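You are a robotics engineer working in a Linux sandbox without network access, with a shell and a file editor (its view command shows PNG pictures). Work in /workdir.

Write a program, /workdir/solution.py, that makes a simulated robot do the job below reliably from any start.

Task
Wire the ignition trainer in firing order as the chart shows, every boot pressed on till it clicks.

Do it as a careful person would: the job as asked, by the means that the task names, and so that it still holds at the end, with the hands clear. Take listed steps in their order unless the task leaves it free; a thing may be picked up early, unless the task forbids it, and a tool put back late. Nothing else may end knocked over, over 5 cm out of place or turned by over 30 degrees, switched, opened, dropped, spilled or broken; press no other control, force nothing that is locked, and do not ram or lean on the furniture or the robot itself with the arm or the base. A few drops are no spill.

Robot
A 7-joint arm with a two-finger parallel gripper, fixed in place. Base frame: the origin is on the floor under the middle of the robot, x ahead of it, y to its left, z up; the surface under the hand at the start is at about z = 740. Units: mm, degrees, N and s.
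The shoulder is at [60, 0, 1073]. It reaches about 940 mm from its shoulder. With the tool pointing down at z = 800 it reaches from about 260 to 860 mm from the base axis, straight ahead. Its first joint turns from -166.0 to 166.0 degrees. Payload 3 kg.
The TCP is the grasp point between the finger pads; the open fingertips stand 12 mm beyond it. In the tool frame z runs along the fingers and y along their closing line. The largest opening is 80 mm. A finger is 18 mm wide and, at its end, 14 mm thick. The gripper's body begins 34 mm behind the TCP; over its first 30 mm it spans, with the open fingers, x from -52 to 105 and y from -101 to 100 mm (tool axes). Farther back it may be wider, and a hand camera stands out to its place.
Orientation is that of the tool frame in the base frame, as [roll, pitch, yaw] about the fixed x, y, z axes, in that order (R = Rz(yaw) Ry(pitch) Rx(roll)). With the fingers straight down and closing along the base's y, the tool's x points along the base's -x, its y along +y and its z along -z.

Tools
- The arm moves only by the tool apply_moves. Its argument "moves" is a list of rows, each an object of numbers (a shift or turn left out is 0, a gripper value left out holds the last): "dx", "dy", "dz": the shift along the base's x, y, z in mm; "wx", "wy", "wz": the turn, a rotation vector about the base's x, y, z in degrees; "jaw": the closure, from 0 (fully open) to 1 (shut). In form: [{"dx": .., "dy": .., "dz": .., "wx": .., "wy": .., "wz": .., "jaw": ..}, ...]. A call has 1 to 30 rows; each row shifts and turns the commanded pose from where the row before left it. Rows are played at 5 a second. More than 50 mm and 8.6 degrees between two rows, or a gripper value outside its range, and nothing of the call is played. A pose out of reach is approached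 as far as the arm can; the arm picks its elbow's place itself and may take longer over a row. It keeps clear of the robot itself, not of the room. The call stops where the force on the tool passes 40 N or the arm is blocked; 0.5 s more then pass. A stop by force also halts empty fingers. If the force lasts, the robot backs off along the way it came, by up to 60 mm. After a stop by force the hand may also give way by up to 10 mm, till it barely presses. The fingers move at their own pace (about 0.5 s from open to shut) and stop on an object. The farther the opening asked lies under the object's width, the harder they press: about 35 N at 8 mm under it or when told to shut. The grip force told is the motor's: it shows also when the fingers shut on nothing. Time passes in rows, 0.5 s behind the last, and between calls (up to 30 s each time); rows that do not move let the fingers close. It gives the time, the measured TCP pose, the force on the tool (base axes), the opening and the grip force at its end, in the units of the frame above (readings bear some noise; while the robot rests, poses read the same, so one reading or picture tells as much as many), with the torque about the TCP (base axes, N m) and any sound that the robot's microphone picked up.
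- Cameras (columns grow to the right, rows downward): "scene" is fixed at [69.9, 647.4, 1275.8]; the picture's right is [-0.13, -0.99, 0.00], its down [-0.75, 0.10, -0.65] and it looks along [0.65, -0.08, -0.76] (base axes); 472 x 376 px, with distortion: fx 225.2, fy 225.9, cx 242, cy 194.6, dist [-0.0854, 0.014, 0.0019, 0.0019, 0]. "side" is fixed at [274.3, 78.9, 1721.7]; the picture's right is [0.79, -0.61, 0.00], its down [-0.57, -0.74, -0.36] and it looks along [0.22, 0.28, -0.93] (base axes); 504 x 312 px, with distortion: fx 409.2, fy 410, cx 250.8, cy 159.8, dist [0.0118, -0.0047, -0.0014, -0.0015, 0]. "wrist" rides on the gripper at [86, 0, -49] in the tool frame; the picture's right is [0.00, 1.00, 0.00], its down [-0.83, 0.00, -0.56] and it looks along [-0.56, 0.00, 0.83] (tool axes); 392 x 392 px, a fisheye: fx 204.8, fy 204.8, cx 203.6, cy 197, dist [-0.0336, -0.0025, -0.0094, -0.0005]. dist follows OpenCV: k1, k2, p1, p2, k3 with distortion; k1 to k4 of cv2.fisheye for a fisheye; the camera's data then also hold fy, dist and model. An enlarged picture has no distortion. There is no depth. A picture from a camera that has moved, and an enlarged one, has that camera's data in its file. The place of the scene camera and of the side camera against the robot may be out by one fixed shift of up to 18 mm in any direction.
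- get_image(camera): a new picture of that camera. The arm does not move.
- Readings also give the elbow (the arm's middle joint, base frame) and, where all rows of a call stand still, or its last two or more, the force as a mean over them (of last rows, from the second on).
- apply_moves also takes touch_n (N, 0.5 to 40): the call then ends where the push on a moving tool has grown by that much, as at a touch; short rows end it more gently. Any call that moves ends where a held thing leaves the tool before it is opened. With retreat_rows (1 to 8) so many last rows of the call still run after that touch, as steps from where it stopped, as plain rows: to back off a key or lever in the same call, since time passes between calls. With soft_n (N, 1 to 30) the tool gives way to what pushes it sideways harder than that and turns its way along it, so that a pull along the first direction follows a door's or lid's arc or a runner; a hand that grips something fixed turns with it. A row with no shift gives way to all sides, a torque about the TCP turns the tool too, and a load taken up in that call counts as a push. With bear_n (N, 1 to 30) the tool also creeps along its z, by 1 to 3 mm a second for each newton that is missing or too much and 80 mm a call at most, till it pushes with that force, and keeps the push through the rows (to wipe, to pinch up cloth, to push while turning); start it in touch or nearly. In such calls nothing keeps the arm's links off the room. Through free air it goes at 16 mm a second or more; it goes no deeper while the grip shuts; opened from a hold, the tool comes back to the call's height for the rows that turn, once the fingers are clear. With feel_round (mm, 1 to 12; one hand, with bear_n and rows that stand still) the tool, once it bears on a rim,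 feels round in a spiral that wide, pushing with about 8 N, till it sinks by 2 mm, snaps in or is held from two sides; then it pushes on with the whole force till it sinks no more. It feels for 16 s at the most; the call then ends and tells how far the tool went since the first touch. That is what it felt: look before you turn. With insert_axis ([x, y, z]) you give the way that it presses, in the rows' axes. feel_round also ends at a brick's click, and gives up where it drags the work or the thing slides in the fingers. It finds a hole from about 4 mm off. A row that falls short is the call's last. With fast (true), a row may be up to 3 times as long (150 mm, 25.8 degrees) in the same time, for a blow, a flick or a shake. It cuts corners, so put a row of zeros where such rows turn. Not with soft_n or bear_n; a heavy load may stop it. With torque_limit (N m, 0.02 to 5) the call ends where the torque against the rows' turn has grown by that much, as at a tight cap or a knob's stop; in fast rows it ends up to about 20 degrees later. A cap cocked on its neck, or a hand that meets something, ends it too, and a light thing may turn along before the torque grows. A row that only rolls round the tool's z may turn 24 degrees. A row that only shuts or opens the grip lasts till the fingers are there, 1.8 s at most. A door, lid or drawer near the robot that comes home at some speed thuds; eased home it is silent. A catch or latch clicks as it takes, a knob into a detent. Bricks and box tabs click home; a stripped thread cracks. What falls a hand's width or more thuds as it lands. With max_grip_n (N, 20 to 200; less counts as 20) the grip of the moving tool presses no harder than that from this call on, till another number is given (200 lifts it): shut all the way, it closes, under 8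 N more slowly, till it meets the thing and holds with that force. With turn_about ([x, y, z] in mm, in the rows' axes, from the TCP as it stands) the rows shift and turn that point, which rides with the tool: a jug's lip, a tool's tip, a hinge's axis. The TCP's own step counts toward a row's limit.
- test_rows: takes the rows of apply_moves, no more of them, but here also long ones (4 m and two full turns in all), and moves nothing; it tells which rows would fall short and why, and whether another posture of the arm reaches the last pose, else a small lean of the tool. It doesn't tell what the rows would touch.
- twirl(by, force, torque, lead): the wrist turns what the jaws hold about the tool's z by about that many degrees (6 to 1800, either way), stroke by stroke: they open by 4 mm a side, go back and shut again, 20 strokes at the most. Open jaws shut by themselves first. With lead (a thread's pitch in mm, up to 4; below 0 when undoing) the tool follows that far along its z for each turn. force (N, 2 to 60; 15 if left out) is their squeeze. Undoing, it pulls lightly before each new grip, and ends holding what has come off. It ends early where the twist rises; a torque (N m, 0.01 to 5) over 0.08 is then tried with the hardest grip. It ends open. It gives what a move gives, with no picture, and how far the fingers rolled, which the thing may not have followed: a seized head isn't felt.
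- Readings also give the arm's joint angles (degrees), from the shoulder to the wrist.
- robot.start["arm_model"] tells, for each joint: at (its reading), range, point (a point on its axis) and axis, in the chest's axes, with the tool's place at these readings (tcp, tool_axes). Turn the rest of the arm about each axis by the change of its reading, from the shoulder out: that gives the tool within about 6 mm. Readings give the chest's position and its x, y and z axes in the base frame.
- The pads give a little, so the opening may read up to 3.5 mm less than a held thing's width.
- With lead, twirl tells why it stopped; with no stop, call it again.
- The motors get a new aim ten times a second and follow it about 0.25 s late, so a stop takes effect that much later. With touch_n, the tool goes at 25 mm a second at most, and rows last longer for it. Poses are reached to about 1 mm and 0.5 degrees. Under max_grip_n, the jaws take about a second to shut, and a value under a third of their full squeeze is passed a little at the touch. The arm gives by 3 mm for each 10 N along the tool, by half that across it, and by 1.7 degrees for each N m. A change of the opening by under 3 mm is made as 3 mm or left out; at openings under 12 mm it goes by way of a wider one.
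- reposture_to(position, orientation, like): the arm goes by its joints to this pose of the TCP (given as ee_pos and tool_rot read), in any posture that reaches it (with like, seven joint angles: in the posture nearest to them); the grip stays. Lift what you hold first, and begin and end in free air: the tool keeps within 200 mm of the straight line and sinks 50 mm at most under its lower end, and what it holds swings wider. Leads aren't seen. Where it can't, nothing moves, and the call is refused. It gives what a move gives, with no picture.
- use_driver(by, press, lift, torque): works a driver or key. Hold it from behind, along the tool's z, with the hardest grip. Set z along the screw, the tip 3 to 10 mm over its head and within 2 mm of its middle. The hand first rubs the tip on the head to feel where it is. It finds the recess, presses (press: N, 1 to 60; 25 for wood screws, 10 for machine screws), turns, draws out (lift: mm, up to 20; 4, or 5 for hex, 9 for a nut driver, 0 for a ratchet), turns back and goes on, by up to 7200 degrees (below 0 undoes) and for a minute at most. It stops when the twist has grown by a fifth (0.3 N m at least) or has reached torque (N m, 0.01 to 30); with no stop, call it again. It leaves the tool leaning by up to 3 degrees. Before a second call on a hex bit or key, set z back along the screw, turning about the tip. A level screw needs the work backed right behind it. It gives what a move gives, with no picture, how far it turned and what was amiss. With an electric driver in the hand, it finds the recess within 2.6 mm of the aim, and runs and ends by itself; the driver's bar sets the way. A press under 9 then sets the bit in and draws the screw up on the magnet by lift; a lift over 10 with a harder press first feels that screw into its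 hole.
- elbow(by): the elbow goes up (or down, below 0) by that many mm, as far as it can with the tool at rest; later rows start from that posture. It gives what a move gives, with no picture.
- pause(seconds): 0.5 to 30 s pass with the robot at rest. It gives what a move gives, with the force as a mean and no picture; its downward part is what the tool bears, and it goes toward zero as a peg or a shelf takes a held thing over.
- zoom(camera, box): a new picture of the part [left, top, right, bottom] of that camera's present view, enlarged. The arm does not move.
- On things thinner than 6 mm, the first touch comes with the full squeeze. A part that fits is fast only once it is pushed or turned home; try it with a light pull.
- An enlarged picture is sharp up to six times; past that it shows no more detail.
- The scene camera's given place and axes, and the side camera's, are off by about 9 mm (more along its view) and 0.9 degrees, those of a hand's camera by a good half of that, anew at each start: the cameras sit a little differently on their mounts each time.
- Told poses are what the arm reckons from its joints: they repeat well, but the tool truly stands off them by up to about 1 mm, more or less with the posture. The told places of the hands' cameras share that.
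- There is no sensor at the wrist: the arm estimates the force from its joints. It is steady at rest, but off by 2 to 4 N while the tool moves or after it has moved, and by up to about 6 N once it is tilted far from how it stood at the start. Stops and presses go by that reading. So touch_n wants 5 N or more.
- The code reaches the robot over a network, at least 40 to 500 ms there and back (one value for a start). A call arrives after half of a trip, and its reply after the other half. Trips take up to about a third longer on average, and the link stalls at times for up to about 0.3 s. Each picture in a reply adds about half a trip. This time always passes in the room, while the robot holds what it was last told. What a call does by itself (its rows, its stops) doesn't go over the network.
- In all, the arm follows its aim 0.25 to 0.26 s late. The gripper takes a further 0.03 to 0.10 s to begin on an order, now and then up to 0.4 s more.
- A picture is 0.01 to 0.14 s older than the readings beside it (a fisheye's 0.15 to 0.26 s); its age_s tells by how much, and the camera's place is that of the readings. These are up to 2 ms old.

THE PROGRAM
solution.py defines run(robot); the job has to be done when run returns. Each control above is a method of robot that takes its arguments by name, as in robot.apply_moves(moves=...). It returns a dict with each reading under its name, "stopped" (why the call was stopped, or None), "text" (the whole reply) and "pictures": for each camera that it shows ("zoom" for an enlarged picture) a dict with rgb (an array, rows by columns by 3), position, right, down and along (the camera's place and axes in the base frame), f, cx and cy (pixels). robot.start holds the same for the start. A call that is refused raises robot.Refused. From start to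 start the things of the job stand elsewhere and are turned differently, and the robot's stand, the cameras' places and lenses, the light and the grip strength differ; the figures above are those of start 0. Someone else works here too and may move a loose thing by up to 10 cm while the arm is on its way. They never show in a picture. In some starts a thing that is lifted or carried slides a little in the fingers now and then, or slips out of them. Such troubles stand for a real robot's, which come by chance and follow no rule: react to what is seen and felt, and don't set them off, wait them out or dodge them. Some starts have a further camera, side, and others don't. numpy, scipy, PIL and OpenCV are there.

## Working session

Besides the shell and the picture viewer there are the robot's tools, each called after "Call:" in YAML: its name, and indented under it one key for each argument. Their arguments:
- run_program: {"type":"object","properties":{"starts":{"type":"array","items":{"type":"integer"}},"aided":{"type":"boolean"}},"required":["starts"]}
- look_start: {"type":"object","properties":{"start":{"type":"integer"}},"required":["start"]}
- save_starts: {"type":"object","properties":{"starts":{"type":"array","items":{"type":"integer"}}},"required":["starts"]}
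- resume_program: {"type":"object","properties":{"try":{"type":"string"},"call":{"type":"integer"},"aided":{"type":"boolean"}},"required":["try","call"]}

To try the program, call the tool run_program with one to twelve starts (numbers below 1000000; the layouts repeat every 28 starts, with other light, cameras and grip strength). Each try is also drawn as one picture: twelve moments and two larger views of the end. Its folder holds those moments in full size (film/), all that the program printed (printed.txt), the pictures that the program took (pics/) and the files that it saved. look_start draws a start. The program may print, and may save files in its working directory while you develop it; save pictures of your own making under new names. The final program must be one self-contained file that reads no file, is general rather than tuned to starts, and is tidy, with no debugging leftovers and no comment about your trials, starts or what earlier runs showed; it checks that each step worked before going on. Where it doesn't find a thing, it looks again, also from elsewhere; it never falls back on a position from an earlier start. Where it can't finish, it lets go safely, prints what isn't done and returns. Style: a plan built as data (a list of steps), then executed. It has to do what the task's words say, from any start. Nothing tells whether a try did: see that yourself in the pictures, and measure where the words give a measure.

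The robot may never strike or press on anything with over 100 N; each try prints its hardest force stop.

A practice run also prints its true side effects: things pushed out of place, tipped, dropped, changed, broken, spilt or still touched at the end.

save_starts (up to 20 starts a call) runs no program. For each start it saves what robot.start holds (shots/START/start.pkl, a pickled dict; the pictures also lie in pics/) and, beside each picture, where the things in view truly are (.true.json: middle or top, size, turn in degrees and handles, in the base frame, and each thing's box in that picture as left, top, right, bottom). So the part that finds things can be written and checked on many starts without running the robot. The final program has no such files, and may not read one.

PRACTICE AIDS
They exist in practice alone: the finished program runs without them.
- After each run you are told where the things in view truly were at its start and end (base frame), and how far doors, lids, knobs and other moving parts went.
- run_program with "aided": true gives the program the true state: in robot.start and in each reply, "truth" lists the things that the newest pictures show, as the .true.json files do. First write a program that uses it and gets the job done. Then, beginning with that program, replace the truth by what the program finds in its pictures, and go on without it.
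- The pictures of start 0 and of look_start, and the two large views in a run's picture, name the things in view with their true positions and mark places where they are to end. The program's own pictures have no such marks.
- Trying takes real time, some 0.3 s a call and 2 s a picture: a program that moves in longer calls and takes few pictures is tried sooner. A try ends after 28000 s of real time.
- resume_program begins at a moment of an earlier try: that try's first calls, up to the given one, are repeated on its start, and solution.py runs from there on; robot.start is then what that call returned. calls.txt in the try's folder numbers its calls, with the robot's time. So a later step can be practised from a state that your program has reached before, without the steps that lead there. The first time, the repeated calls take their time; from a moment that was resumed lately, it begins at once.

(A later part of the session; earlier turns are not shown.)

```bash
cd /workdir; ls; ls src dev runs | head -120; wc -l src/*.py
```

```text
dev
pics
runs
shots
solution.py
src
start0
view
dev:
U.npy
ba0.py
ba1.py
ba2.py
base.py
build.sh
calls.py
caps.npy
exp.py
ik0.py
lib.py
m2.py
mont.py
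n.sh
replay.py
show.py
t0.py
t1.py
t10.py
t11.py
t12.py
t13.py
t14.py
t15.py
t16.py
t17.py
t18.py
t19.py
t2.py
t20.py
t21.py
t22.py
t23.py
t3.py
t4.py
t5.py
t6.py
t7.py
t8.py
t9.py
tail.py
wrap.py
x1.py
x2.py
x3.py
x4.py
x5.py
x6.py
x7.py
xc.py

runs:
002_start1
004_start0
005_start0
006_start0
007_start0
008_start0
009_start0
010_start0
011_start0
012_start0
012_start12
012_start15
013_start15
014_start12
014_start15
014_start16
014_start20
015_start0
016_start0
017_start0
018_start0
019_start0
020_start0
021_start0
022_start0
023_start0
023_start3
024_start0
025_start0
026_start0
027_start0
028_start0
029_start0
030_start0
031_start0
032_start0
033_start0

src:
a_head.py
b_arm.py
c_view.py
d_trainer.py
e_boots.py
e_cable.py
f_room.py
g_hand.py
h_seat.py
i_job.py
  108 src/a_head.py
  184 src/b_arm.py
   65 src/c_view.py
  131 src/d_trainer.py
  190 src/e_boots.py
   53 src/e_cable.py
   67 src/f_room.py
  131 src/g_hand.py
  134 src/h_seat.py
  170 src/i_job.py
 1233 total
```

```bash
cd /workdir; cat src/a_head.py src/b_arm.py src/c_view.py
```

```text
"""Wire the ignition trainer.

All lengths are mm and all angles degrees. Once the trainer is found, everything is in
its frame: origin on the table under the middle of the cap, x along the row of plugs
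(1 to 4), y from the cap toward the plugs, z up.
"""
from collections import namedtuple
from functools import lru_cache

import cv2
import numpy as np
from scipy.optimize import least_squares
from scipy.spatial.transform import Rotation

UP = np.array([0.0, 0.0, 1.0])
TOOL_DOWN = np.diag([1.0, -1.0, -1.0])
TABLE_HEIGHT = 740.0

# Tops of the posts. Tower 1 has the white ring; 1-3-4-2 runs clockwise from it.
POSTS = {
    "tower 1": (-26, -26, 96.7), "tower 3": (-26, 26, 96.7),
    "tower 4": (26, 26, 96.7), "tower 2": (26, -26, 96.7),
    "middle tower": (0, 0, 108.5),
    "plug 1": (-125, 115, 94.5), "plug 2": (-55, 115, 94.5),
    "plug 3": (15, 115, 94.5), "plug 4": (85, 115, 94.5),
}
POSTS = {name: np.array(top, float) for name, top in POSTS.items()}
TOWERS = np.array([top for name, top in POSTS.items() if "tower" in name])
CHART_WIDTH, CHART_HEIGHT, CHART_SLOPE = 420.0, 265.0, 2.08
COIL = np.array([-125.0, 10.0, 114.0])


class Trouble(Exception):
    """A step did not work; it may be tried again."""


# ---------------------------------------------------------------- geometry

def norm(v):
    return np.linalg.norm(v, axis=-1)


def unit(v):
    v = np.asarray(v, float)
    return v / (norm(v)[..., None] + 1e-9)


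def dot(a, b):
    return np.sum(a * b, axis=-1)


def angle(a, b):
    return np.degrees(np.arccos(np.clip(dot(unit(a), unit(b)), -1, 1)))


def turn(vector):
    return Rotation.from_rotvec(vector, degrees=True).as_matrix()


def turn_vector(matrix):
    return Rotation.from_matrix(matrix).as_rotvec(degrees=True)


def heading(azimuth):
    a = np.radians(azimuth)
    return np.stack([np.cos(a), np.sin(a), 0 * a], -1)


def azimuth_of(v):
    return np.degrees(np.arctan2(v[1], v[0]))


def wrap(degrees):
    return (degrees + 180) % 360 - 180


def swing(a, b):
    """The shortest turn from direction a to direction b, as a rotation vector."""
    return unit(np.cross(a, b)) * angle(a, b)


def tool_axes(azimuth, lean=0.0):
    """Fingers down, the camera toward `azimuth`, the hand leant that way by `lean`."""
    return turn(UP * azimuth) @ turn([0, lean, 0]) @ TOOL_DOWN


def off_segment(points, a, b):
    """Distances of points from the segment between a and b."""
    part = np.clip(dot(points - a, b - a) / dot(b - a, b - a), 0, 1)
    return norm(points - a - part[..., None] * (b - a))


def grid(*ranges):
    return np.stack(np.meshgrid(*ranges, indexing="ij"), -1).reshape(-1, len(ranges))


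def climb(score, start, spread, rounds=12, count=200):
    """Cross-entropy search for the maximum of a vectorised score."""
    rng = np.random.default_rng(0)
    mean, cover = np.array(start, float), np.diag(np.square(spread, dtype=float))
    for _ in range(rounds):
        tries = rng.multivariate_normal(mean, cover, count, method="cholesky")
        best = tries[np.argsort(-score(tries))[:count // 8]]
        cover = 0.2 * cover + 0.8 * (best - mean).T @ (best - mean) / len(best)
        mean = best.mean(0)
    return mean, score(mean[None])[0]


# ---------------------------------------------------------------- the robot

class Kinematics:
    """The arm's joints, in the base frame."""

    def __init__(self, start):
        model = start["arm_model"]
        self.zero = np.array(model["at"], float)
        self.low, self.high = np.array(model["range"], float).T
        self.points = np.array(model["point"]) + start["chest position"]
        self.axes = unit(model["axis"])
        self.tcp = np.array(model["tcp"]) + start["chest position"]
        self.tool = Rotation.from_euler("xyz", start["tool_rot"], degrees=True).as_matrix()

    def forward(self, joints):
        rot, shift, points, axes = np.eye(3), np.zeros(3), [], []
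        turns = turn(self.axes * (joints - self.zero)[:, None])
        for point, axis, step in zip(self.points, self.axes, turns):
            points.append(rot @ point + shift)
            axes.append(rot @ axis)
            shift = shift + rot @ (point - step @ point)
            rot = rot @ step
        return rot @ self.tcp + shift, rot @ self.tool, np.array(points), np.array(axes)

    def solve(self, pos, rot):
        """Joints for a pose with the elbow up, and the margin to their limits (< 0: no reach)."""
        bearing = azimuth_of(pos - self.points[0])
        twist = split_turn(rot)[1]
        joints = np.array([bearing, 20, 0, 110, 0, 50, wrap(bearing - twist - 135) - 45])
        for _ in range(40):
            here, tool, points, axes = self.forward(joints)
            error = np.r_[pos - here, 5.2 * turn_vector(rot @ tool.T)]
            if norm(error) < 1:
                return joints, min((joints - self.low).min(), (self.high - joints).min())
            jacobian = np.r_[np.cross(axes, here - points).T, 300 * axes.T] * [1, 1, 0.4, 1, 1, 1, 1]
            step = jacobian.T @ np.linalg.solve(jacobian @ jacobian.T + 50 * np.eye(6), error)
            step = np.degrees(step) * [1, 1, 0.4, 1, 1, 1, 1]
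            joints = joints + step / max(1, np.abs(step).max() / 15)
        return joints, -90.0


def split_turn(rot):
    """Tool axes as a lean from straight down (a rotation vector) and an azimuth."""
    lean = swing(-UP, rot[:, 2])
    return lean, azimuth_of(turn(-lean) @ rot[:, 0])


class Arm:
    """Moves and readings in the trainer's frame."""

    def __init__(self, robot):
        self.robot = robot
        self.kinematics = Kinematics(robot.start)
        self.origin, self.axes = UP * TABLE_HEIGHT, np.eye(3)
        self.mount, self.gain = np.zeros(6), np.ones(3)
        self.reply = robot.start
        self.ahead = None       # the commanded pose, while the arm is short of it

    @property
    def base_rot(self):
        return Rotation.from_euler("xyz", self.reply["tool_rot"], degrees=True).as_matrix()

    @property
    def pos(self):
        return (self.reply["ee_pos"] - self.origin) @ self.axes

    @property
    def rot(self):
        return self.axes.T @ self.base_rot

    @property
    def joints(self):
        return np.array(self.reply["joint angles"], float)

    @property
    def force(self):
        return np.array(self.reply.get("mean force", self.reply["ft_force"])) @ self.axes

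    @property
    def opening(self):
        return self.reply["grip_width"]

    def posture(self, pos, rot):
        return self.kinematics.solve(self.origin + self.axes @ pos, self.axes @ rot)

    def reaches(self, pos, rot):
        return self.posture(pos, rot)[1] > 6

    def within_reach(self, pos, rot):
        """The pose, drawn toward the middle of the arm's range as far as needed."""
        home = (-self.origin @ self.axes - pos) * [1, 1, 0]
        places = [pos + shift * np.sign(norm(home) - 450) * unit(home) for shift in range(0, 200, 20)]
        return next((place for place in places if self.reaches(place, rot)), pos), rot

    def rows(self, path, step):
        """Rows (shift, turn) through a list of poses; the wrist turns the way that its last joint allows."""
        rows, (pos, rot), joints = [], self.ahead or (self.pos, self.rot), self.joints
        for goal, goal_rot in path:
            (lean, twist), (goal_lean, goal_twist) = split_turn(rot), split_turn(goal_rot)
            spin = wrap(goal_twist - twist)
            if abs(spin) > 20:
                goal_joints = self.posture(goal, goal_rot)[0]
                expected = (goal_joints - joints) @ [1, 0, 1, 0, 0, 0, -1]
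                spin, joints = expected + wrap(spin - expected), goal_joints
            count = int(max(norm(goal - pos) / step, (abs(spin) + norm(goal_lean - lean)) / 8)) + 1
            for part in np.arange(1, count + 1) / count:
                before, rot = rot, turn(lean + part * (goal_lean - lean)) @ tool_axes(twist + part * spin)
                rows.append(((goal - pos) / count, turn_vector(rot @ before.T)))
            pos = goal
        return rows

    def play(self, rows, **options):
        """Play rows; False if the arm was stopped or fell short."""
        for first in range(0, len(rows), 30):
            (pos, rot), moves = self.ahead or (self.pos, self.rot), []
            for shift, spin in rows[first:first + 30]:
                pos, rot = pos + shift, turn(spin) @ rot
                values = np.r_[self.axes @ shift, self.axes @ spin].tolist()
                moves.append(dict(zip(("dx", "dy", "dz", "wx", "wy", "wz"), values)))
            self.reply = self.robot.apply_moves(moves=moves, **options)
            short = norm(pos - self.pos) > 10 or norm(turn_vector(rot @ self.rot.T)) > 5
            self.ahead = (pos, rot) if short and not self.reply["stopped"] else None
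            if short or self.reply["stopped"]:
                return False
        return True

    def follow(self, path, step=40):
        if not self.play(self.rows(path, step)):
            raise Trouble("the arm did not get there (%s)" % (self.reply["stopped"] or "out of reach"))

    def go(self, pos, rot=None, step=40):
        self.follow([(pos, self.rot if rot is None else rot)], step)

    def feel(self, pos, rot):
        """Go slowly toward a pose, till it is reached or something is touched."""
        self.play(self.rows([(pos, rot)], 4), touch_n=9)

    def lift_elbow(self):
        """In free air, undo the elbow's slow drift to one side."""
        joints, margin = self.posture(self.pos, self.rot)
        if margin > 6 and abs(joints[0] - self.joints[0]) > 20:
            print("  reposture", self.joints.round(), joints.round())  # dev
            self.reply = self.robot.reposture_to(position=list(self.reply["ee_pos"]),
                                                 orientation=list(self.reply["tool_rot"]), like=joints.tolist())
            self.ahead = None

    def open_to(self, width):
        self.reply = self.robot.apply_moves(moves=[{"jaw": max(0.0, 1 - width / 80)}])

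    def view(self, target, reach):
        """An enlarged wrist picture of all within `reach` of `target`."""
        self.reply = self.robot.pause(seconds=0.5)
        lens = self.robot.start["pictures"]["wrist"]
        x, y, z = ((target - self.pos) @ self.rot - CAMERA_AT) @ CAMERA_AXES
        centre, half = np.array([lens["cx"], lens["cy"]]), lens["f"] * np.arctan(reach / norm([x, y, z]))
        offset = unit([x, y]) * lens["f"] * np.arctan2(np.hypot(x, y), z)
        size = np.array(lens["rgb"].shape[1::-1])
        box = np.r_[0, 0, size]
        if half < 150:
            # The box has to stay inside the fisheye's circle.
            shrink = min(1, (min(size) / 2 - 4) / norm(abs(offset) + half))
            box = np.clip(np.tile(centre, 2) + shrink * np.r_[offset - half, offset + half], 0, np.tile(size, 2))
        box = [float(edge) for edge in box]
        picture = self.robot.zoom(camera="wrist", box=box)["pictures"]["zoom"]
        return self.as_view(picture)

    def as_view(self, picture):
        view = View(picture, self.base_rot, self.gain).place(self.origin, self.axes, self.mount)
        for way in (-1, 1):
            pad = grid([-10, 10], way * (self.opening / 2 + np.array([-1, 15])), [-22, 13])
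            hull = cv2.convexHull(view.project(self.pos + pad @ self.rot.T).astype(np.int32))
            cv2.fillConvexPoly(view.rubber, hull, 0)
        return view

    def aim(self, target, distance, rot):
        """The TCP that puts `target` in the middle of the wrist camera's view."""
        return target - rot @ (CAMERA_AT + distance * CAMERA_AXES[:, 2])


STILL = (np.zeros(3), np.zeros(3))
CAMERA_AT = np.array([86.0, 0.0, -49.0])
CAMERA_AXES = np.array([[0, 1, 0], [-0.8278, 0, -0.5611], [-0.5611, 0, 0.8278]]).T


# ---------------------------------------------------------------- pictures

def ramp(value, zero, one):
    return np.clip((value - zero) / (one - zero), 0, 1)


class View:
    """An enlarged (undistorted) picture, with its camera's place."""

    def __init__(self, picture, tool=np.eye(3), gain=1.0):
        self.picture, self.tool = picture, tool
        self.f, self.middle = picture["f"], np.array([picture["cx"], picture["cy"]], float)
        self.rgb = (picture["rgb"] * gain).astype(np.float32)
        self.smooth = cv2.GaussianBlur(self.rgb, (0, 0), 0.7)
        r, g, b = np.moveaxis(self.smooth, 2, 0)
        most, least = np.max([r, g, b], 0), np.min([r, g, b], 0)
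        self.rubber = ramp(most, 105, 70) * ramp(most - least - 0.1 * most, 11, 3)
        self.cable = {"red": ramp(r / (np.maximum(g, b) + 3), 1.5, 2.1),
                      "blue": ramp(b / (np.maximum(r, g) + 3), 1.2, 1.5)}

    def place(self, origin, axes, mount=np.zeros(6)):
        """Put the camera into a frame; `mount` is its error on the hand (shift, turn)."""
        told = np.array([self.picture[key] for key in ("right", "down", "along")], float).T
        self.at = (self.picture["position"] + self.tool @ mount[:3] - origin) @ axes
        self.axes = axes.T @ turn(self.tool @ mount[3:]) @ told
        return self

    def project(self, points):
        local = (points - self.at) @ self.axes
        return self.middle + self.f * local[..., :2] / np.maximum(local[..., 2:], 1)

    def rays(self, pixels):
        flat = (pixels - self.middle) / self.f
        return np.concatenate([flat, np.ones_like(flat[..., :1])], -1) @ self.axes.T

    def on_level(self, pixels, height):
        rays = self.rays(pixels)
        return self.at + rays * ((height - self.at[2]) / np.minimum(rays[..., 2:], -1e-3))

    def sees(self, points):
        pixels = self.project(points)
        inside = np.all((pixels > 0) & (pixels < np.array(self.rubber.shape[::-1]) - 1), -1)
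        return inside & ((points - self.at) @ self.axes[:, 2] > 20)

    def scale(self, points):
        """Pixels to a millimetre at these points."""
        return self.f / np.maximum((points - self.at) @ self.axes[:, 2], 20)

    def sample(self, image, points, outside=0.0):
        pixels = self.project(points).astype(np.float32).reshape(-1, 2)
        padded = np.resize(pixels, (len(pixels) // 256 + 1, 256, 2))
        values = cv2.remap(image, padded, None, cv2.INTER_LINEAR, borderValue=(outside,) * 4)
        return values.reshape(-1, *image.shape[2:])[:len(pixels)].reshape(points.shape[:-1] + image.shape[2:])


def is_green(rgb):
    r, g, b = np.moveaxis(cv2.blur(rgb, (3, 3)), 2, 0)
    return ((g > 1.16 * np.maximum(r, b)) & (g > 30)).astype(np.float32)


def is_reddish(rgb):
    r, g, b = np.moveaxis(cv2.blur(rgb, (3, 3)), 2, 0)
    return ((r > 1.5 * g) & (r > 35)).astype(np.float32)
```

```bash
cd /workdir; cat src/g_hand.py src/h_seat.py
```

```text
# ---------------------------------------------------------------- taking a boot by its cable

TRAVEL = 340.0       # TCP height that clears the leads' arches and the chart
PINCH = 16.0         # the cable is best pinched this far behind the boot
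FIRM_REACH = 23.0    # from farther behind, it would buckle before the boot clicks
STANDOFF = 45.0

Grasp = namedtuple("Grasp", "pos rot side reach slant opening")


def travel(arm, pos, rot):
    """Go over the top of everything to a pose."""
    height = max(TRAVEL, pos[2])
    path = [arm.within_reach(np.r_[arm.pos[:2], height], arm.rot)] if arm.pos[2] < height - 20 else []
    arm.follow(path + [arm.within_reach(np.r_[pos[:2], height], rot)])
    arm.lift_elbow()
    if norm(pos - arm.pos) > 3:
        arm.go(pos, rot, step=25)


def pinches(cable, wanted, firmness):
    """All ways to pinch a cable, which starts at a boot's tail, with what each costs.

    The fingers come from `side`, slanted toward the boot. They may be skewed against the
    cable, which then yields to them. `firmness` weighs the wish to come from `wanted`.
    """
    for index in (4, 5, *range(6, 28, 2)):
        reach, on_table = index * STRIDE, cable[index, 2] < 13
        tangent = unit((cable[index - 3] - cable[index + 3]) * [1, 1, not on_table])
        first = unit(wanted - dot(wanted, tangent) * tangent)
        for roll in range(-120, 121, 10):
            side = turn(tangent * roll) @ first
            for skew in (skew for skew in range(-48, 49, 12) if abs(skew) <= 2 * reach):
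                axis, opening = turn(side * skew) @ tangent, round(24 + 22 * np.tan(np.radians(abs(skew))))
                for slant in (45, 52, 38):
                    sine, cosine = np.sin(np.radians(slant)), np.cos(np.radians(slant))
                    x, z = sine * axis + cosine * side, cosine * axis - sine * side
                    cost = (firmness * abs(roll) + skew ** 2 / 40 + 2 * abs(slant - 45)
                            + 0.8 * reach + 15 * (reach > FIRM_REACH))
                    if z[2] < -0.3:
                        yield cost, Grasp(cable[index], np.c_[x, np.cross(z, x), z], side, reach, slant, opening)


def choose_grasp(arm, room, cable, others, wanted, firmness):
    """The cheapest pinch that the arm reaches and that leaves the hand room."""
    best, least = None, np.inf
    for cost, grasp in sorted(pinches(cable, wanted, firmness), key=lambda option: option[0]):
        if cost > least:
            break
        tips, jaws = finger_skin(grasp.opening), fingers(grasp.opening)
        shallow = np.clip(0.7 - room.hand_gap(grasp.pos, grasp.rot, tips), 1, None)
        grasp = grasp._replace(pos=grasp.pos + shallow * grasp.side)
        if shallow > 12.5 or room.hand_gap(grasp.pos, grasp.rot) < 3:
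            continue
        ready = grasp.pos + STANDOFF * grasp.side
        way = [grasp.pos, (grasp.pos + ready) / 2] + [ready + rise * UP for rise in (0, 25, 50, 100, 150)]
        gap = min(room.hand_gap(way, grasp.rot), room.hand_gap(way[1:], grasp.rot, tips))
        own = cable_gap(cable[round(grasp.reach / STRIDE) + 20:], way, grasp.rot, np.r_[HAND, jaws])
        caught, pushed = (cable_gap(others, way, grasp.rot, boxes) for boxes in (jaws, HAND))
        cost += (5 * max(0, 9 - gap) + 3 * max(0, shallow - 8) + 3 * max(0, 4 - own)
                 + 6 * max(0, -caught) + max(0, 4 - pushed))
        if gap > 3 and cost < least and arm.reaches(grasp.pos, grasp.rot) and arm.reaches(ready, grasp.rot):
            best, least = grasp, cost
            info = round(gap), round(own), round(caught), round(pushed), len(others)  # dev
    if best is None:
        raise Trouble("there is no room to pinch the cable")
    print("  grasp", best.pos.round(), "side", best.side.round(2), "y", best.rot[:, 1].round(2), best.reach, best.slant, best.opening, info, round(least))  # dev
    return best


def holding(arm):
    return 3 < arm.opening < 9


def pinch(arm, boot, grasp):
    """Go in from the standoff and close; returns the boot as expected in the tool's frame."""
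    arm.feel(grasp.pos, grasp.rot)
    arm.open_to(0)
    print("  pinched", arm.opening, (arm.pos - grasp.pos).round(1), arm.force.round(1))  # dev
    if not holding(arm):
        raise Trouble("the fingers did not close on one cable")
    axis = turn([0, grasp.slant, 0]) @ UP
    return boot._replace(tail=grasp.reach * axis, axis=axis)


def look(arm, middle, reach, distance, azimuths, lean=0):
    """Pictures of a place from several sides."""
    arm.open_to(80)
    views = []
    for azimuth in azimuths:
        rot = tool_axes(azimuth, lean)
        travel(arm, *arm.within_reach(arm.aim(middle, distance, rot), rot))
        views.append(arm.view(middle, reach))
    return views


def take_loose(arm, room, boot, views):
    """Pinch the cable of a boot that lies about, after a last look that it is still there."""
    cable = trace(views, boot, 120)[0]
    print("  cable", cable[::4][:5].round().tolist())  # dev
    grasp = choose_grasp(arm, room, cable, clutter(views, cable), UP, 1)
    arm.open_to(grasp.opening)
    travel(arm, grasp.pos + STANDOFF * grasp.side, grasp.rot)
    arm.robot.tag = "close"  # dev
    views = [arm.view(boot.middle, 60)]
    arm.robot.tag = ""  # dev
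    seen = match_edges(views, match_shape(views, boot), leeway=(4, 0.2))
    print("  close", seen.middle.round(1), seen.axis.round(2), round(seen.merit, 2))  # dev
    if seen.merit < 0.3 or angle(seen.tail - views[0].at, boot.tail - views[0].at) > 3:
        raise Trouble("the %s boot is no longer where it was seen" % boot.kind)
    return pinch(arm, boot, grasp)


def take_hanging(arm, room, step, turned):
    """Pinch the free end of a lead whose other end is seated."""
    anchor = room.seated[step.partner]
    arm.robot.tag = "arch"  # dev
    views = look(arm, anchor.tail + [20, -45, 10], 145, 290, turned + np.array([395, 360, 325]), 12)
    arm.robot.tag = ""  # dev
    cable, showing = trace(views, anchor)
    cable = cable[::-1]
    boot = match_edges(views, match_shape(views, Boot(step.kind, step.colour, cable[0], unit(cable[0] - cable[3]), 0)))
    print("  arch", cable[0].round(), round(azimuth_of(cable[37] - cable[-1]) % 360), showing.mean().round(2), showing[-6:].round(1), boot.tail.round(), boot.axis.round(2), round(boot.merit, 2))  # dev
    if showing.mean() < 0.7 or room.clearance(cable[:1]) < 0:
        raise Trouble("the lead could not be followed to its free end")
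    grasp = choose_grasp(arm, room, cable, clutter(views, cable), heading(0), 0.25)
    arm.open_to(grasp.opening)
    travel(arm, grasp.pos + STANDOFF * grasp.side, grasp.rot)
    return pinch(arm, boot, grasp)


# ---------------------------------------------------------------- seating a boot

ENGAGE = {"short": 4.0, "long": 9.0}     # how far a boot slips on before it resists
DEPTH = {"short": 12.0, "long": 25.5}    # how far a seated boot's mouth is under the post's top


def in_world(arm, held):
    return held._replace(tail=arm.pos + arm.rot @ held.tail, axis=arm.rot @ held.axis)


def measure_held(arm, held, post=None):
    """See how the boot hangs in the fingers, or stands on `post` below them."""
    if not holding(arm):
        raise Trouble("the cable slipped out")
    boot, length = in_world(arm, held), LENGTH[held.kind]
    pivot, slides = (arm.pos, np.arange(-12, 28, 3.0)) if post is None else (post, np.arange(-6, 7, 2.0))
    reach = dot(boot.tail - pivot, boot.axis)
    arm.robot.tag = "held"  # dev
    view = arm.view(boot.middle, 45 + norm(held.tail) / 5)
    arm.robot.tag = ""  # dev
    swings = np.arange(-24, 25, 4.0)
    tries = grid(swings, swings[2:-2], slides)
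    axes = turn(tries[:, :2] @ [arm.rot[:, 1], np.cross(boot.axis, arm.rot[:, 1])]) @ boot.axis
    tails = boot.tail + reach * (axes - boot.axis) + tries[:, 2:] * axes
    middles, cables = tails + axes * length / 2, tails + np.linspace(0.1, 0.5, 5)[:, None, None] * (arm.pos - tails)
    rough = (boot_score([view], boot)(middles, axes) - 0.002 * norm(tries)
             + 0.2 * view.sample(view.cable[boot.colour], cables, 0.7).mean(0))
    edges, play = edge_score(view, boot), 12 + reach / 4 if post is None else 2

    def score(middles, axes):
        stray = np.maximum(norm(np.cross(pivot - middles, axes)) - play, 0)
        return edges(middles, axes) - 0.03 * stray - 0.002 * angle(axes, boot.axis)

    # One picture tells distance poorly, so the best guess at each distance is refined.
    order, fits = np.argsort(-rough), []
    for i in order[np.sort(np.unique(norm(middles - view.at)[order] // 3, return_index=True)[1])[:12]]:
        guess = boot._replace(tail=tails[i], axis=axes[i])
        fits.append(changed(guess, *climb(lambda x: score(*nudged(guess, x)), np.zeros(5), [2, 2, 2, 0.1, 0.1])))
    best = max(fits, key=lambda fit: fit.merit)
    boot = match_edges([view], best, leeway=(2, 0.1), reaches=(1.0, 0.6))
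    held = boot._replace(tail=(boot.tail - arm.pos) @ arm.rot, axis=boot.axis @ arm.rot)
    print("  held", held.tail.round(1), held.axis.round(2), round(best.merit, 2), boot.mouth.round(1), round(angle(boot.axis, -UP)))  # dev
    if best.merit < 0.3 and post is not None:
        return measure_held(arm, held)
    if best.merit < 0.3:
        raise Trouble("the boot does not show below the fingers")
    return held


def upright(held, azimuth, tilt=(0, 0)):
    """Tool axes that hang the held boot mouth down, the hand toward `azimuth`.

    `tilt` leans the cable to the hand's front side and toward the hand; a lead that hangs
    in the fingers turns like a weathervane to where its cable leans.
    """
    rot = tool_axes(azimuth, 45)
    lean = turn(tilt[0] * heading(azimuth) + tilt[1] * heading(azimuth + 90))
    return lean @ turn(swing(rot @ held.axis, -UP)) @ rot


def mouth_at(held, place, rot):
    return place - rot @ held.mouth, rot


def press(arm, held, top, limit=33):
    """Slip the boot over its post, stand it straight and push till it clicks."""
    boot, start = in_world(arm, held), arm.pos
    engaged = top - ENGAGE[held.kind] * UP - boot.mouth
    asked = engaged + (boot.mouth - boot.tail) * [1, 1, 0] - 2 * UP
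    arm.play(arm.rows([(start + engaged, arm.rot), (start + asked, arm.rot)], 2.5) + [STILL] * 2)
    while True:
        depth = top[2] - in_world(arm, held).mouth[2]
        print("   ", round(depth, 1), arm.force.round(1), arm.opening, arm.reply.get("heard", ""))  # dev
        clicked = "snap" in str(arm.reply.get("heard"))
        if clicked or arm.reply["stopped"] or arm.force[2] > limit or depth > DEPTH[held.kind] + 10:
            break
        step = -(3.0 if arm.force[2] < 22 else 1.5) * UP
        arm.play([(step / 2, np.zeros(3))] * 2 + [STILL] * 2)
        asked = asked + step
    if not arm.reply["stopped"]:
        arm.play([((arm.pos - start - asked) * UP / 2, np.zeros(3))] * 2)
    return clicked


def hover(arm, held, top, rot):
    """Bring the boot's mouth to just over a post, by sight."""
    for height in (20, 9, 9, 9, 9):
        arm.follow([mouth_at(held, top + height * UP, rot)], step=10)
        held = measure_held(arm, held)
        if height < 10 and norm(in_world(arm, held).mouth - top - height * UP) < 2.5:
            arm.follow([mouth_at(held, top + 3 * UP, rot)], step=3)
            return held
    raise Trouble("the boot does not hold still in the fingers")


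def shorten(arm, held, top):
    """Hang the boot on its post, let the fingers glide down the cable and pinch it again."""
    arm.follow([mouth_at(held, top - (ENGAGE[held.kind] + 2) * UP, arm.rot)], step=3)
    shot(arm, "hung")  # dev
    arm.open_to(14)
    tail = top + (LENGTH[held.kind] - ENGAGE[held.kind]) * UP
    arm.go(tail + PINCH * UP, step=8)
    arm.open_to(0)
    shot(arm, "slid")  # dev
    return measure_held(arm, held._replace(tail=(tail - arm.pos) @ arm.rot, axis=-UP @ arm.rot), top)


def seat(arm, held, top, azimuth, tilt):
    """Put the held boot on a post and press it home."""
    for _ in range(3):
        held = hover(arm, held, top, upright(held, azimuth, tilt))
        if dot(held.tail, held.axis) > FIRM_REACH:
            held = shorten(arm, held, top)
        if norm((in_world(arm, held).middle - top)[:2]) < 9 and press(arm, held, top):
            return
        print("  missed"); shot(arm, "missed")  # dev
        arm.go(arm.pos + (DEPTH[held.kind] + 20) * UP, step=10)
        held = measure_held(arm, held)
    raise Trouble("the boot did not click")


def bend_forward(arm):
    """Kink the cable over its seated boot, so that the lead arches toward the cap."""
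    arm.open_to(26)
    start = arm.pos + 8 * UP
    arm.follow([(start, arm.rot), (start + 20 * heading(262), arm.rot), (start, arm.rot)], step=4)


def let_go(arm, distance):
    """Open a little and back the fingers off the cable."""
    arm.open_to(max(18, arm.opening))
    arm.feel(*arm.within_reach(arm.pos - distance * arm.rot[:, 2], arm.rot))
```

```bash
cd /workdir; cat src/i_job.py; cat dev/build.sh dev/wrap.py dev/xc.py dev/n.sh
```

```text
# ---------------------------------------------------------------- the job

# `partner` is the post at the lead's other end, `azimuth` the side from which the hand works.
# It works from the right, so the leads are fitted from left to right.
Step = namedtuple("Step", "post kind colour partner azimuth")

PLAN = [
    Step("plug 1", "long", "red", "tower 1", 395),
    Step("tower 1", "short", "red", "plug 1", 390),
    Step("plug 2", "long", "red", "tower 2", 395),
    Step("tower 2", "short", "red", "plug 2", 385),
    Step("plug 3", "long", "red", "tower 3", 395),
    Step("tower 3", "short", "red", "plug 3", 358),
    Step("middle tower", "short", "blue", "coil", 378),
    Step("plug 4", "long", "red", "tower 4", 395),
    Step("tower 4", "short", "red", "plug 4", 342),
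]

CARRY = 400.0        # TCP height at which a dangling lead clears the arches
PATIENCE = 4         # the job is given up after so many setbacks

# Where loose boots are looked for: middle, half width, half depth and height.
AREAS = {"left": ((-290, 30), 160, 260, 20), "right": ((250, 10), 160, 260, 20),
         "front": ((0, -120), 200, 80, 20), "trainer": ((-20, 40), 210, 200, 170)}


def survey(arm, room, area, colour, turned):
    """The boots that lie in one area, and the pictures that show them."""
    (x, y), wide, deep, high = AREAS[area]
    middle = np.array([x, y, 0.0])
    home = azimuth_of(-arm.origin @ arm.axes - middle) + turned
    arm.robot.tag = "survey"  # dev
    views = look(arm, middle, max(wide, deep), 450, home + np.array([-65, 0, 65]))
    arm.robot.tag = ""  # dev
    places = middle + grid(np.arange(-wide, wide, 4.0), np.arange(-deep, deep, 4.0), np.arange(10, high, 6.0))
    boots = [boot for boot in find_boots(views, room, places, colour) if boot.merit > 0.38]
    for b in boots: print("  seen", b.kind, b.middle.round(), b.axis.round(2), round(b.merit, 2))  # dev
    return boots, views


def find_loose(arm, room, step, setbacks):
    """A loose boot for this step, and the pictures that show it."""
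    areas = ["left", "right"] if POSTS[step.post][0] < 0 else ["right", "left"]
    areas = ["front", "trainer"] if step.colour == "blue" else ["trainer"] * (setbacks > 0) + areas
    for area in areas:
        boots, views = survey(arm, room, area, step.colour, turning(setbacks))
        boots = [boot for boot in boots if boot.kind == step.kind]
        if boots:
            return boots[0], views
    raise Trouble("no loose %s boot was found" % step.kind)


def turning(setbacks):
    """After a setback, things are looked at from other sides."""
    return (0, -20, 20)[setbacks % 3]


def working_azimuth(arm, held, step, tilt, heights):
    """The azimuth nearest to the step's own at which the arm reaches the post."""
    top = POSTS[step.post]
    for azimuth in range(step.azimuth, 310, -5):
        if all(arm.reaches(*mouth_at(held, top + height * UP, upright(held, azimuth, tilt))) for height in heights):
            print("  azimuth", azimuth)  # dev
            return azimuth
    raise Trouble("the arm does not reach %s" % step.post)


def route(arm, room, held, step):
    """The way from where the boot was pinched to over its post, and how the hand stands there."""
    top, boot = POSTS[step.post], in_world(arm, held)
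    if step.partner in room.seated or step.colour == "blue":
        azimuth = working_azimuth(arm, held, step, (0, 0), (0, 30))
        rot = upright(held, azimuth)
        if boot.mouth[1] < -70:
            way = [(np.r_[arm.pos[0], -125, 110], arm.rot), (np.array([80, -100, 200.0]), tool_axes(360))]
        else:
            way = [(arm.pos + max(0, top[2] + 25 - boot.mouth[2]) * UP, arm.rot)]
        aside = 65 * heading(azimuth) * (step.colour == "blue")
        return way + [mouth_at(held, top + aside + 30 * UP, rot)], azimuth, (0, 0)
    tilt = (12, 4)
    azimuth = working_azimuth(arm, held, step, tilt, (-25, 120))
    away, aside, rot = (upright(held, azimuth, lean) for lean in ((4, -12), (14, -4), tilt))
    inward, beside = np.r_[arm.pos[0], max(arm.pos[1], -60), 320], np.r_[arm.pos[0], 20, CARRY]
    way = [(arm.pos + 100 * UP, arm.rot), (inward, arm.rot), (beside, away), (beside, aside),
           (np.r_[top[:2], CARRY], rot)]
    return [arm.within_reach(*pose) for pose in way] + [mouth_at(held, top + 150 * UP, rot)], azimuth, tilt


def put_back(arm, passed):
    """Carry the held boot back through the poses that it passed, to where it was pinched."""
    (pos, rot), *way = passed
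    above = np.r_[arm.pos[:2], max(arm.pos[2], passed[-1][0][2])]
    arm.follow([(above, arm.rot)] + way[::-1] + [(pos + 30 * UP, rot)], step=15)
    arm.feel(pos + 5 * UP, rot)


def connect(arm, room, step, setbacks):
    """Take the boot, bring it to its post and seat it; put it back if that fails."""
    if step.partner in room.seated:
        held = take_hanging(arm, room, step, turning(setbacks))
    else:
        held = take_loose(arm, room, *find_loose(arm, room, step, setbacks))
    shot(arm, "pinched")  # dev
    top, passed = POSTS[step.post], [(arm.pos, arm.rot)]
    try:
        way, azimuth, tilt = route(arm, room, held, step)
        for pose in way:
            arm.follow([pose], step=20)
            passed.append(pose)
            if not holding(arm):
                raise Trouble("the cable slipped out")
        truth(arm, "")  # dev
        seat(arm, measure_held(arm, held), top, azimuth, tilt)
    except Trouble as trouble:  # dev
        print("trouble:", trouble); shot(arm, "trouble")  # dev
        if holding(arm): put_back(arm, passed)  # dev
        raise  # dev
    except Trouble:
        if holding(arm):
            put_back(arm, passed)
        raise
    shot(arm, "pressed " + step.post)  # dev
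    room.seated[step.post] = Boot(step.kind, step.colour, top + (LENGTH[step.kind] - DEPTH[step.kind]) * UP, -UP, 1)
    if step.colour == "red" and step.partner not in room.seated:
        bend_forward(arm)
    let_go(arm, 50 if step.kind == "long" else 130)


def inspect(arm, room):
    """Look at the boots that clicked, and forget those that no longer sit on their posts."""
    arm.robot.tag = "inspect"  # dev
    views = look(arm, np.array([-20, 50, 110.0]), 135, 300, (200, 250, 290, 340), 5)
    arm.robot.tag = ""  # dev
    for post, boot in list(room.seated.items()):
        seen = match_edges(views, boot)
        print("  inspect", post, (seen.middle - boot.middle).round(1), round(angle(seen.axis, -UP)), round(seen.merit, 2))  # dev
        if seen.merit < 0.2 or norm(seen.middle - boot.middle) > 5:
            del room.seated[post]


def undone(room):
    return [step for step in PLAN if step.post not in room.seated]


def wire(arm, room):
    """Work through the plan till every boot is seen on its post."""
    for setbacks in range(PATIENCE):
        try:
            if setbacks:
                let_go(arm, 100)
                inspect(arm, room)
            for number, step in enumerate(undone(room)):
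                print("STEP", step.post)  # dev
                connect(arm, room, step, 0 if number else setbacks)
                travel(arm, *arm.within_reach(np.r_[arm.pos[:2], TRAVEL], arm.rot)); shot(arm, "done " + step.post); truth(arm, step.post)  # dev
            inspect(arm, room)
            if not undone(room):
                return
        except (Trouble, arm.robot.Refused) as trouble:
            print("setback:", trouble)


def run(robot):
    arm = Arm(robot)
    arm.open_to(80)
    find_board(arm)
    calibrate(arm)
    room = Room(find_chart(arm))
    wire(arm, room)
    print("!! left", [step.post for step in PLAN if step.post not in room.seated])  # dev
#!/bin/bash
# build.sh [extra.py] : dev build ; build.sh final : clean build
cd /workdir
cat src/[a-z]_*.py > dev/lib.py
if [ "$1" = final ]; then grep -v '# dev$' dev/lib.py > solution.py; else cat dev/lib.py dev/xc.py $@ dev/wrap.py > solution.py; fi
python -c "import ast;ast.parse(open('/workdir/solution.py').read())"
# ---- dev wrapper
import pickle, traceback, time, builtins
np.set_printoptions(suppress=True,linewidth=200)
_notes=[]
def print(*a,**k): _notes.append(f'{len(LOG.log):4d} '+' '.join(map(str,a)))
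class _Log:
    def __init__(s,robot): s._r=robot; s.start=robot.start; s.Refused=robot.Refused; s.log=[('start',{},robot.start,'')]; s.tag=''
    def __getattr__(s,n):
        f=getattr(s._r,n)
        def call(**k):
            r=f(**k); s.log.append((n,k,r,s.tag)); return r
        return call
_run=run
def run(robot):
    global LOG
    LOG=_Log(robot); t0=time.process_time()
    try: _run(LOG)
    except Exception: _notes.append('!! '+traceback.format_exc()[-600:])
    finally:
        builtins.print('cpu',round(time.process_time()-t0),'last',[n for n in _notes if 'STEP' in n][-1:],*[(n[-150:] if '!!' in n else n[:70]) for n in _notes if '!!' in n or 'setback' in n or 'missed' in n],sep=' ; ')
        open('notes.txt','w').write('\n'.join(_notes)+'\n'); pickle.dump(LOG.log,open('log.pkl','wb'))
def shot(arm,tag,P=(-20,30,140),w=200):
    r=arm.robot; r.tag=tag
    for cam in ('scene',):
        p=r.start['pictures'][cam]; v=View(p).place(arm.origin,arm.axes); c=v.project(np.array(P,float)); h=w*v.scale(np.array(P,float)); H,W=p['rgb'].shape[:2]
        r.zoom(camera=cam,box=[float(max(0,c[0]-h)),float(max(0,c[1]-h*.8)),float(min(W,c[0]+h)),float(min(H,c[1]+h*.8))])
    r.tag=''
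def truth(arm,tag):
    if 'truth' not in arm.robot.start: return
    seen={}
    for cam in ('scene','side'):
        if cam not in arm.robot.start['pictures']: continue
        for t in arm.robot.get_image(camera=cam).get('truth',[]):
            c=(np.array(t['centre'])-arm.origin)@arm.axes
            if 'boot' in t['name'] and c[2]>13: seen[tuple((c/6).round())]=f"{t['name'][0]}{c.round().astype(int).tolist()}{t.get('tilt','')}"
    print('   T',' '.join(seen.values()))
#!/bin/bash
# n.sh RUNGLOB [from-regex]
sed -n "/${2:-STEP}/,\$p" /workdir/runs/$1*/notes.txt | grep -v '^ *[0-9]*     [-0-9]' | cut -c1-${3:-200}
```

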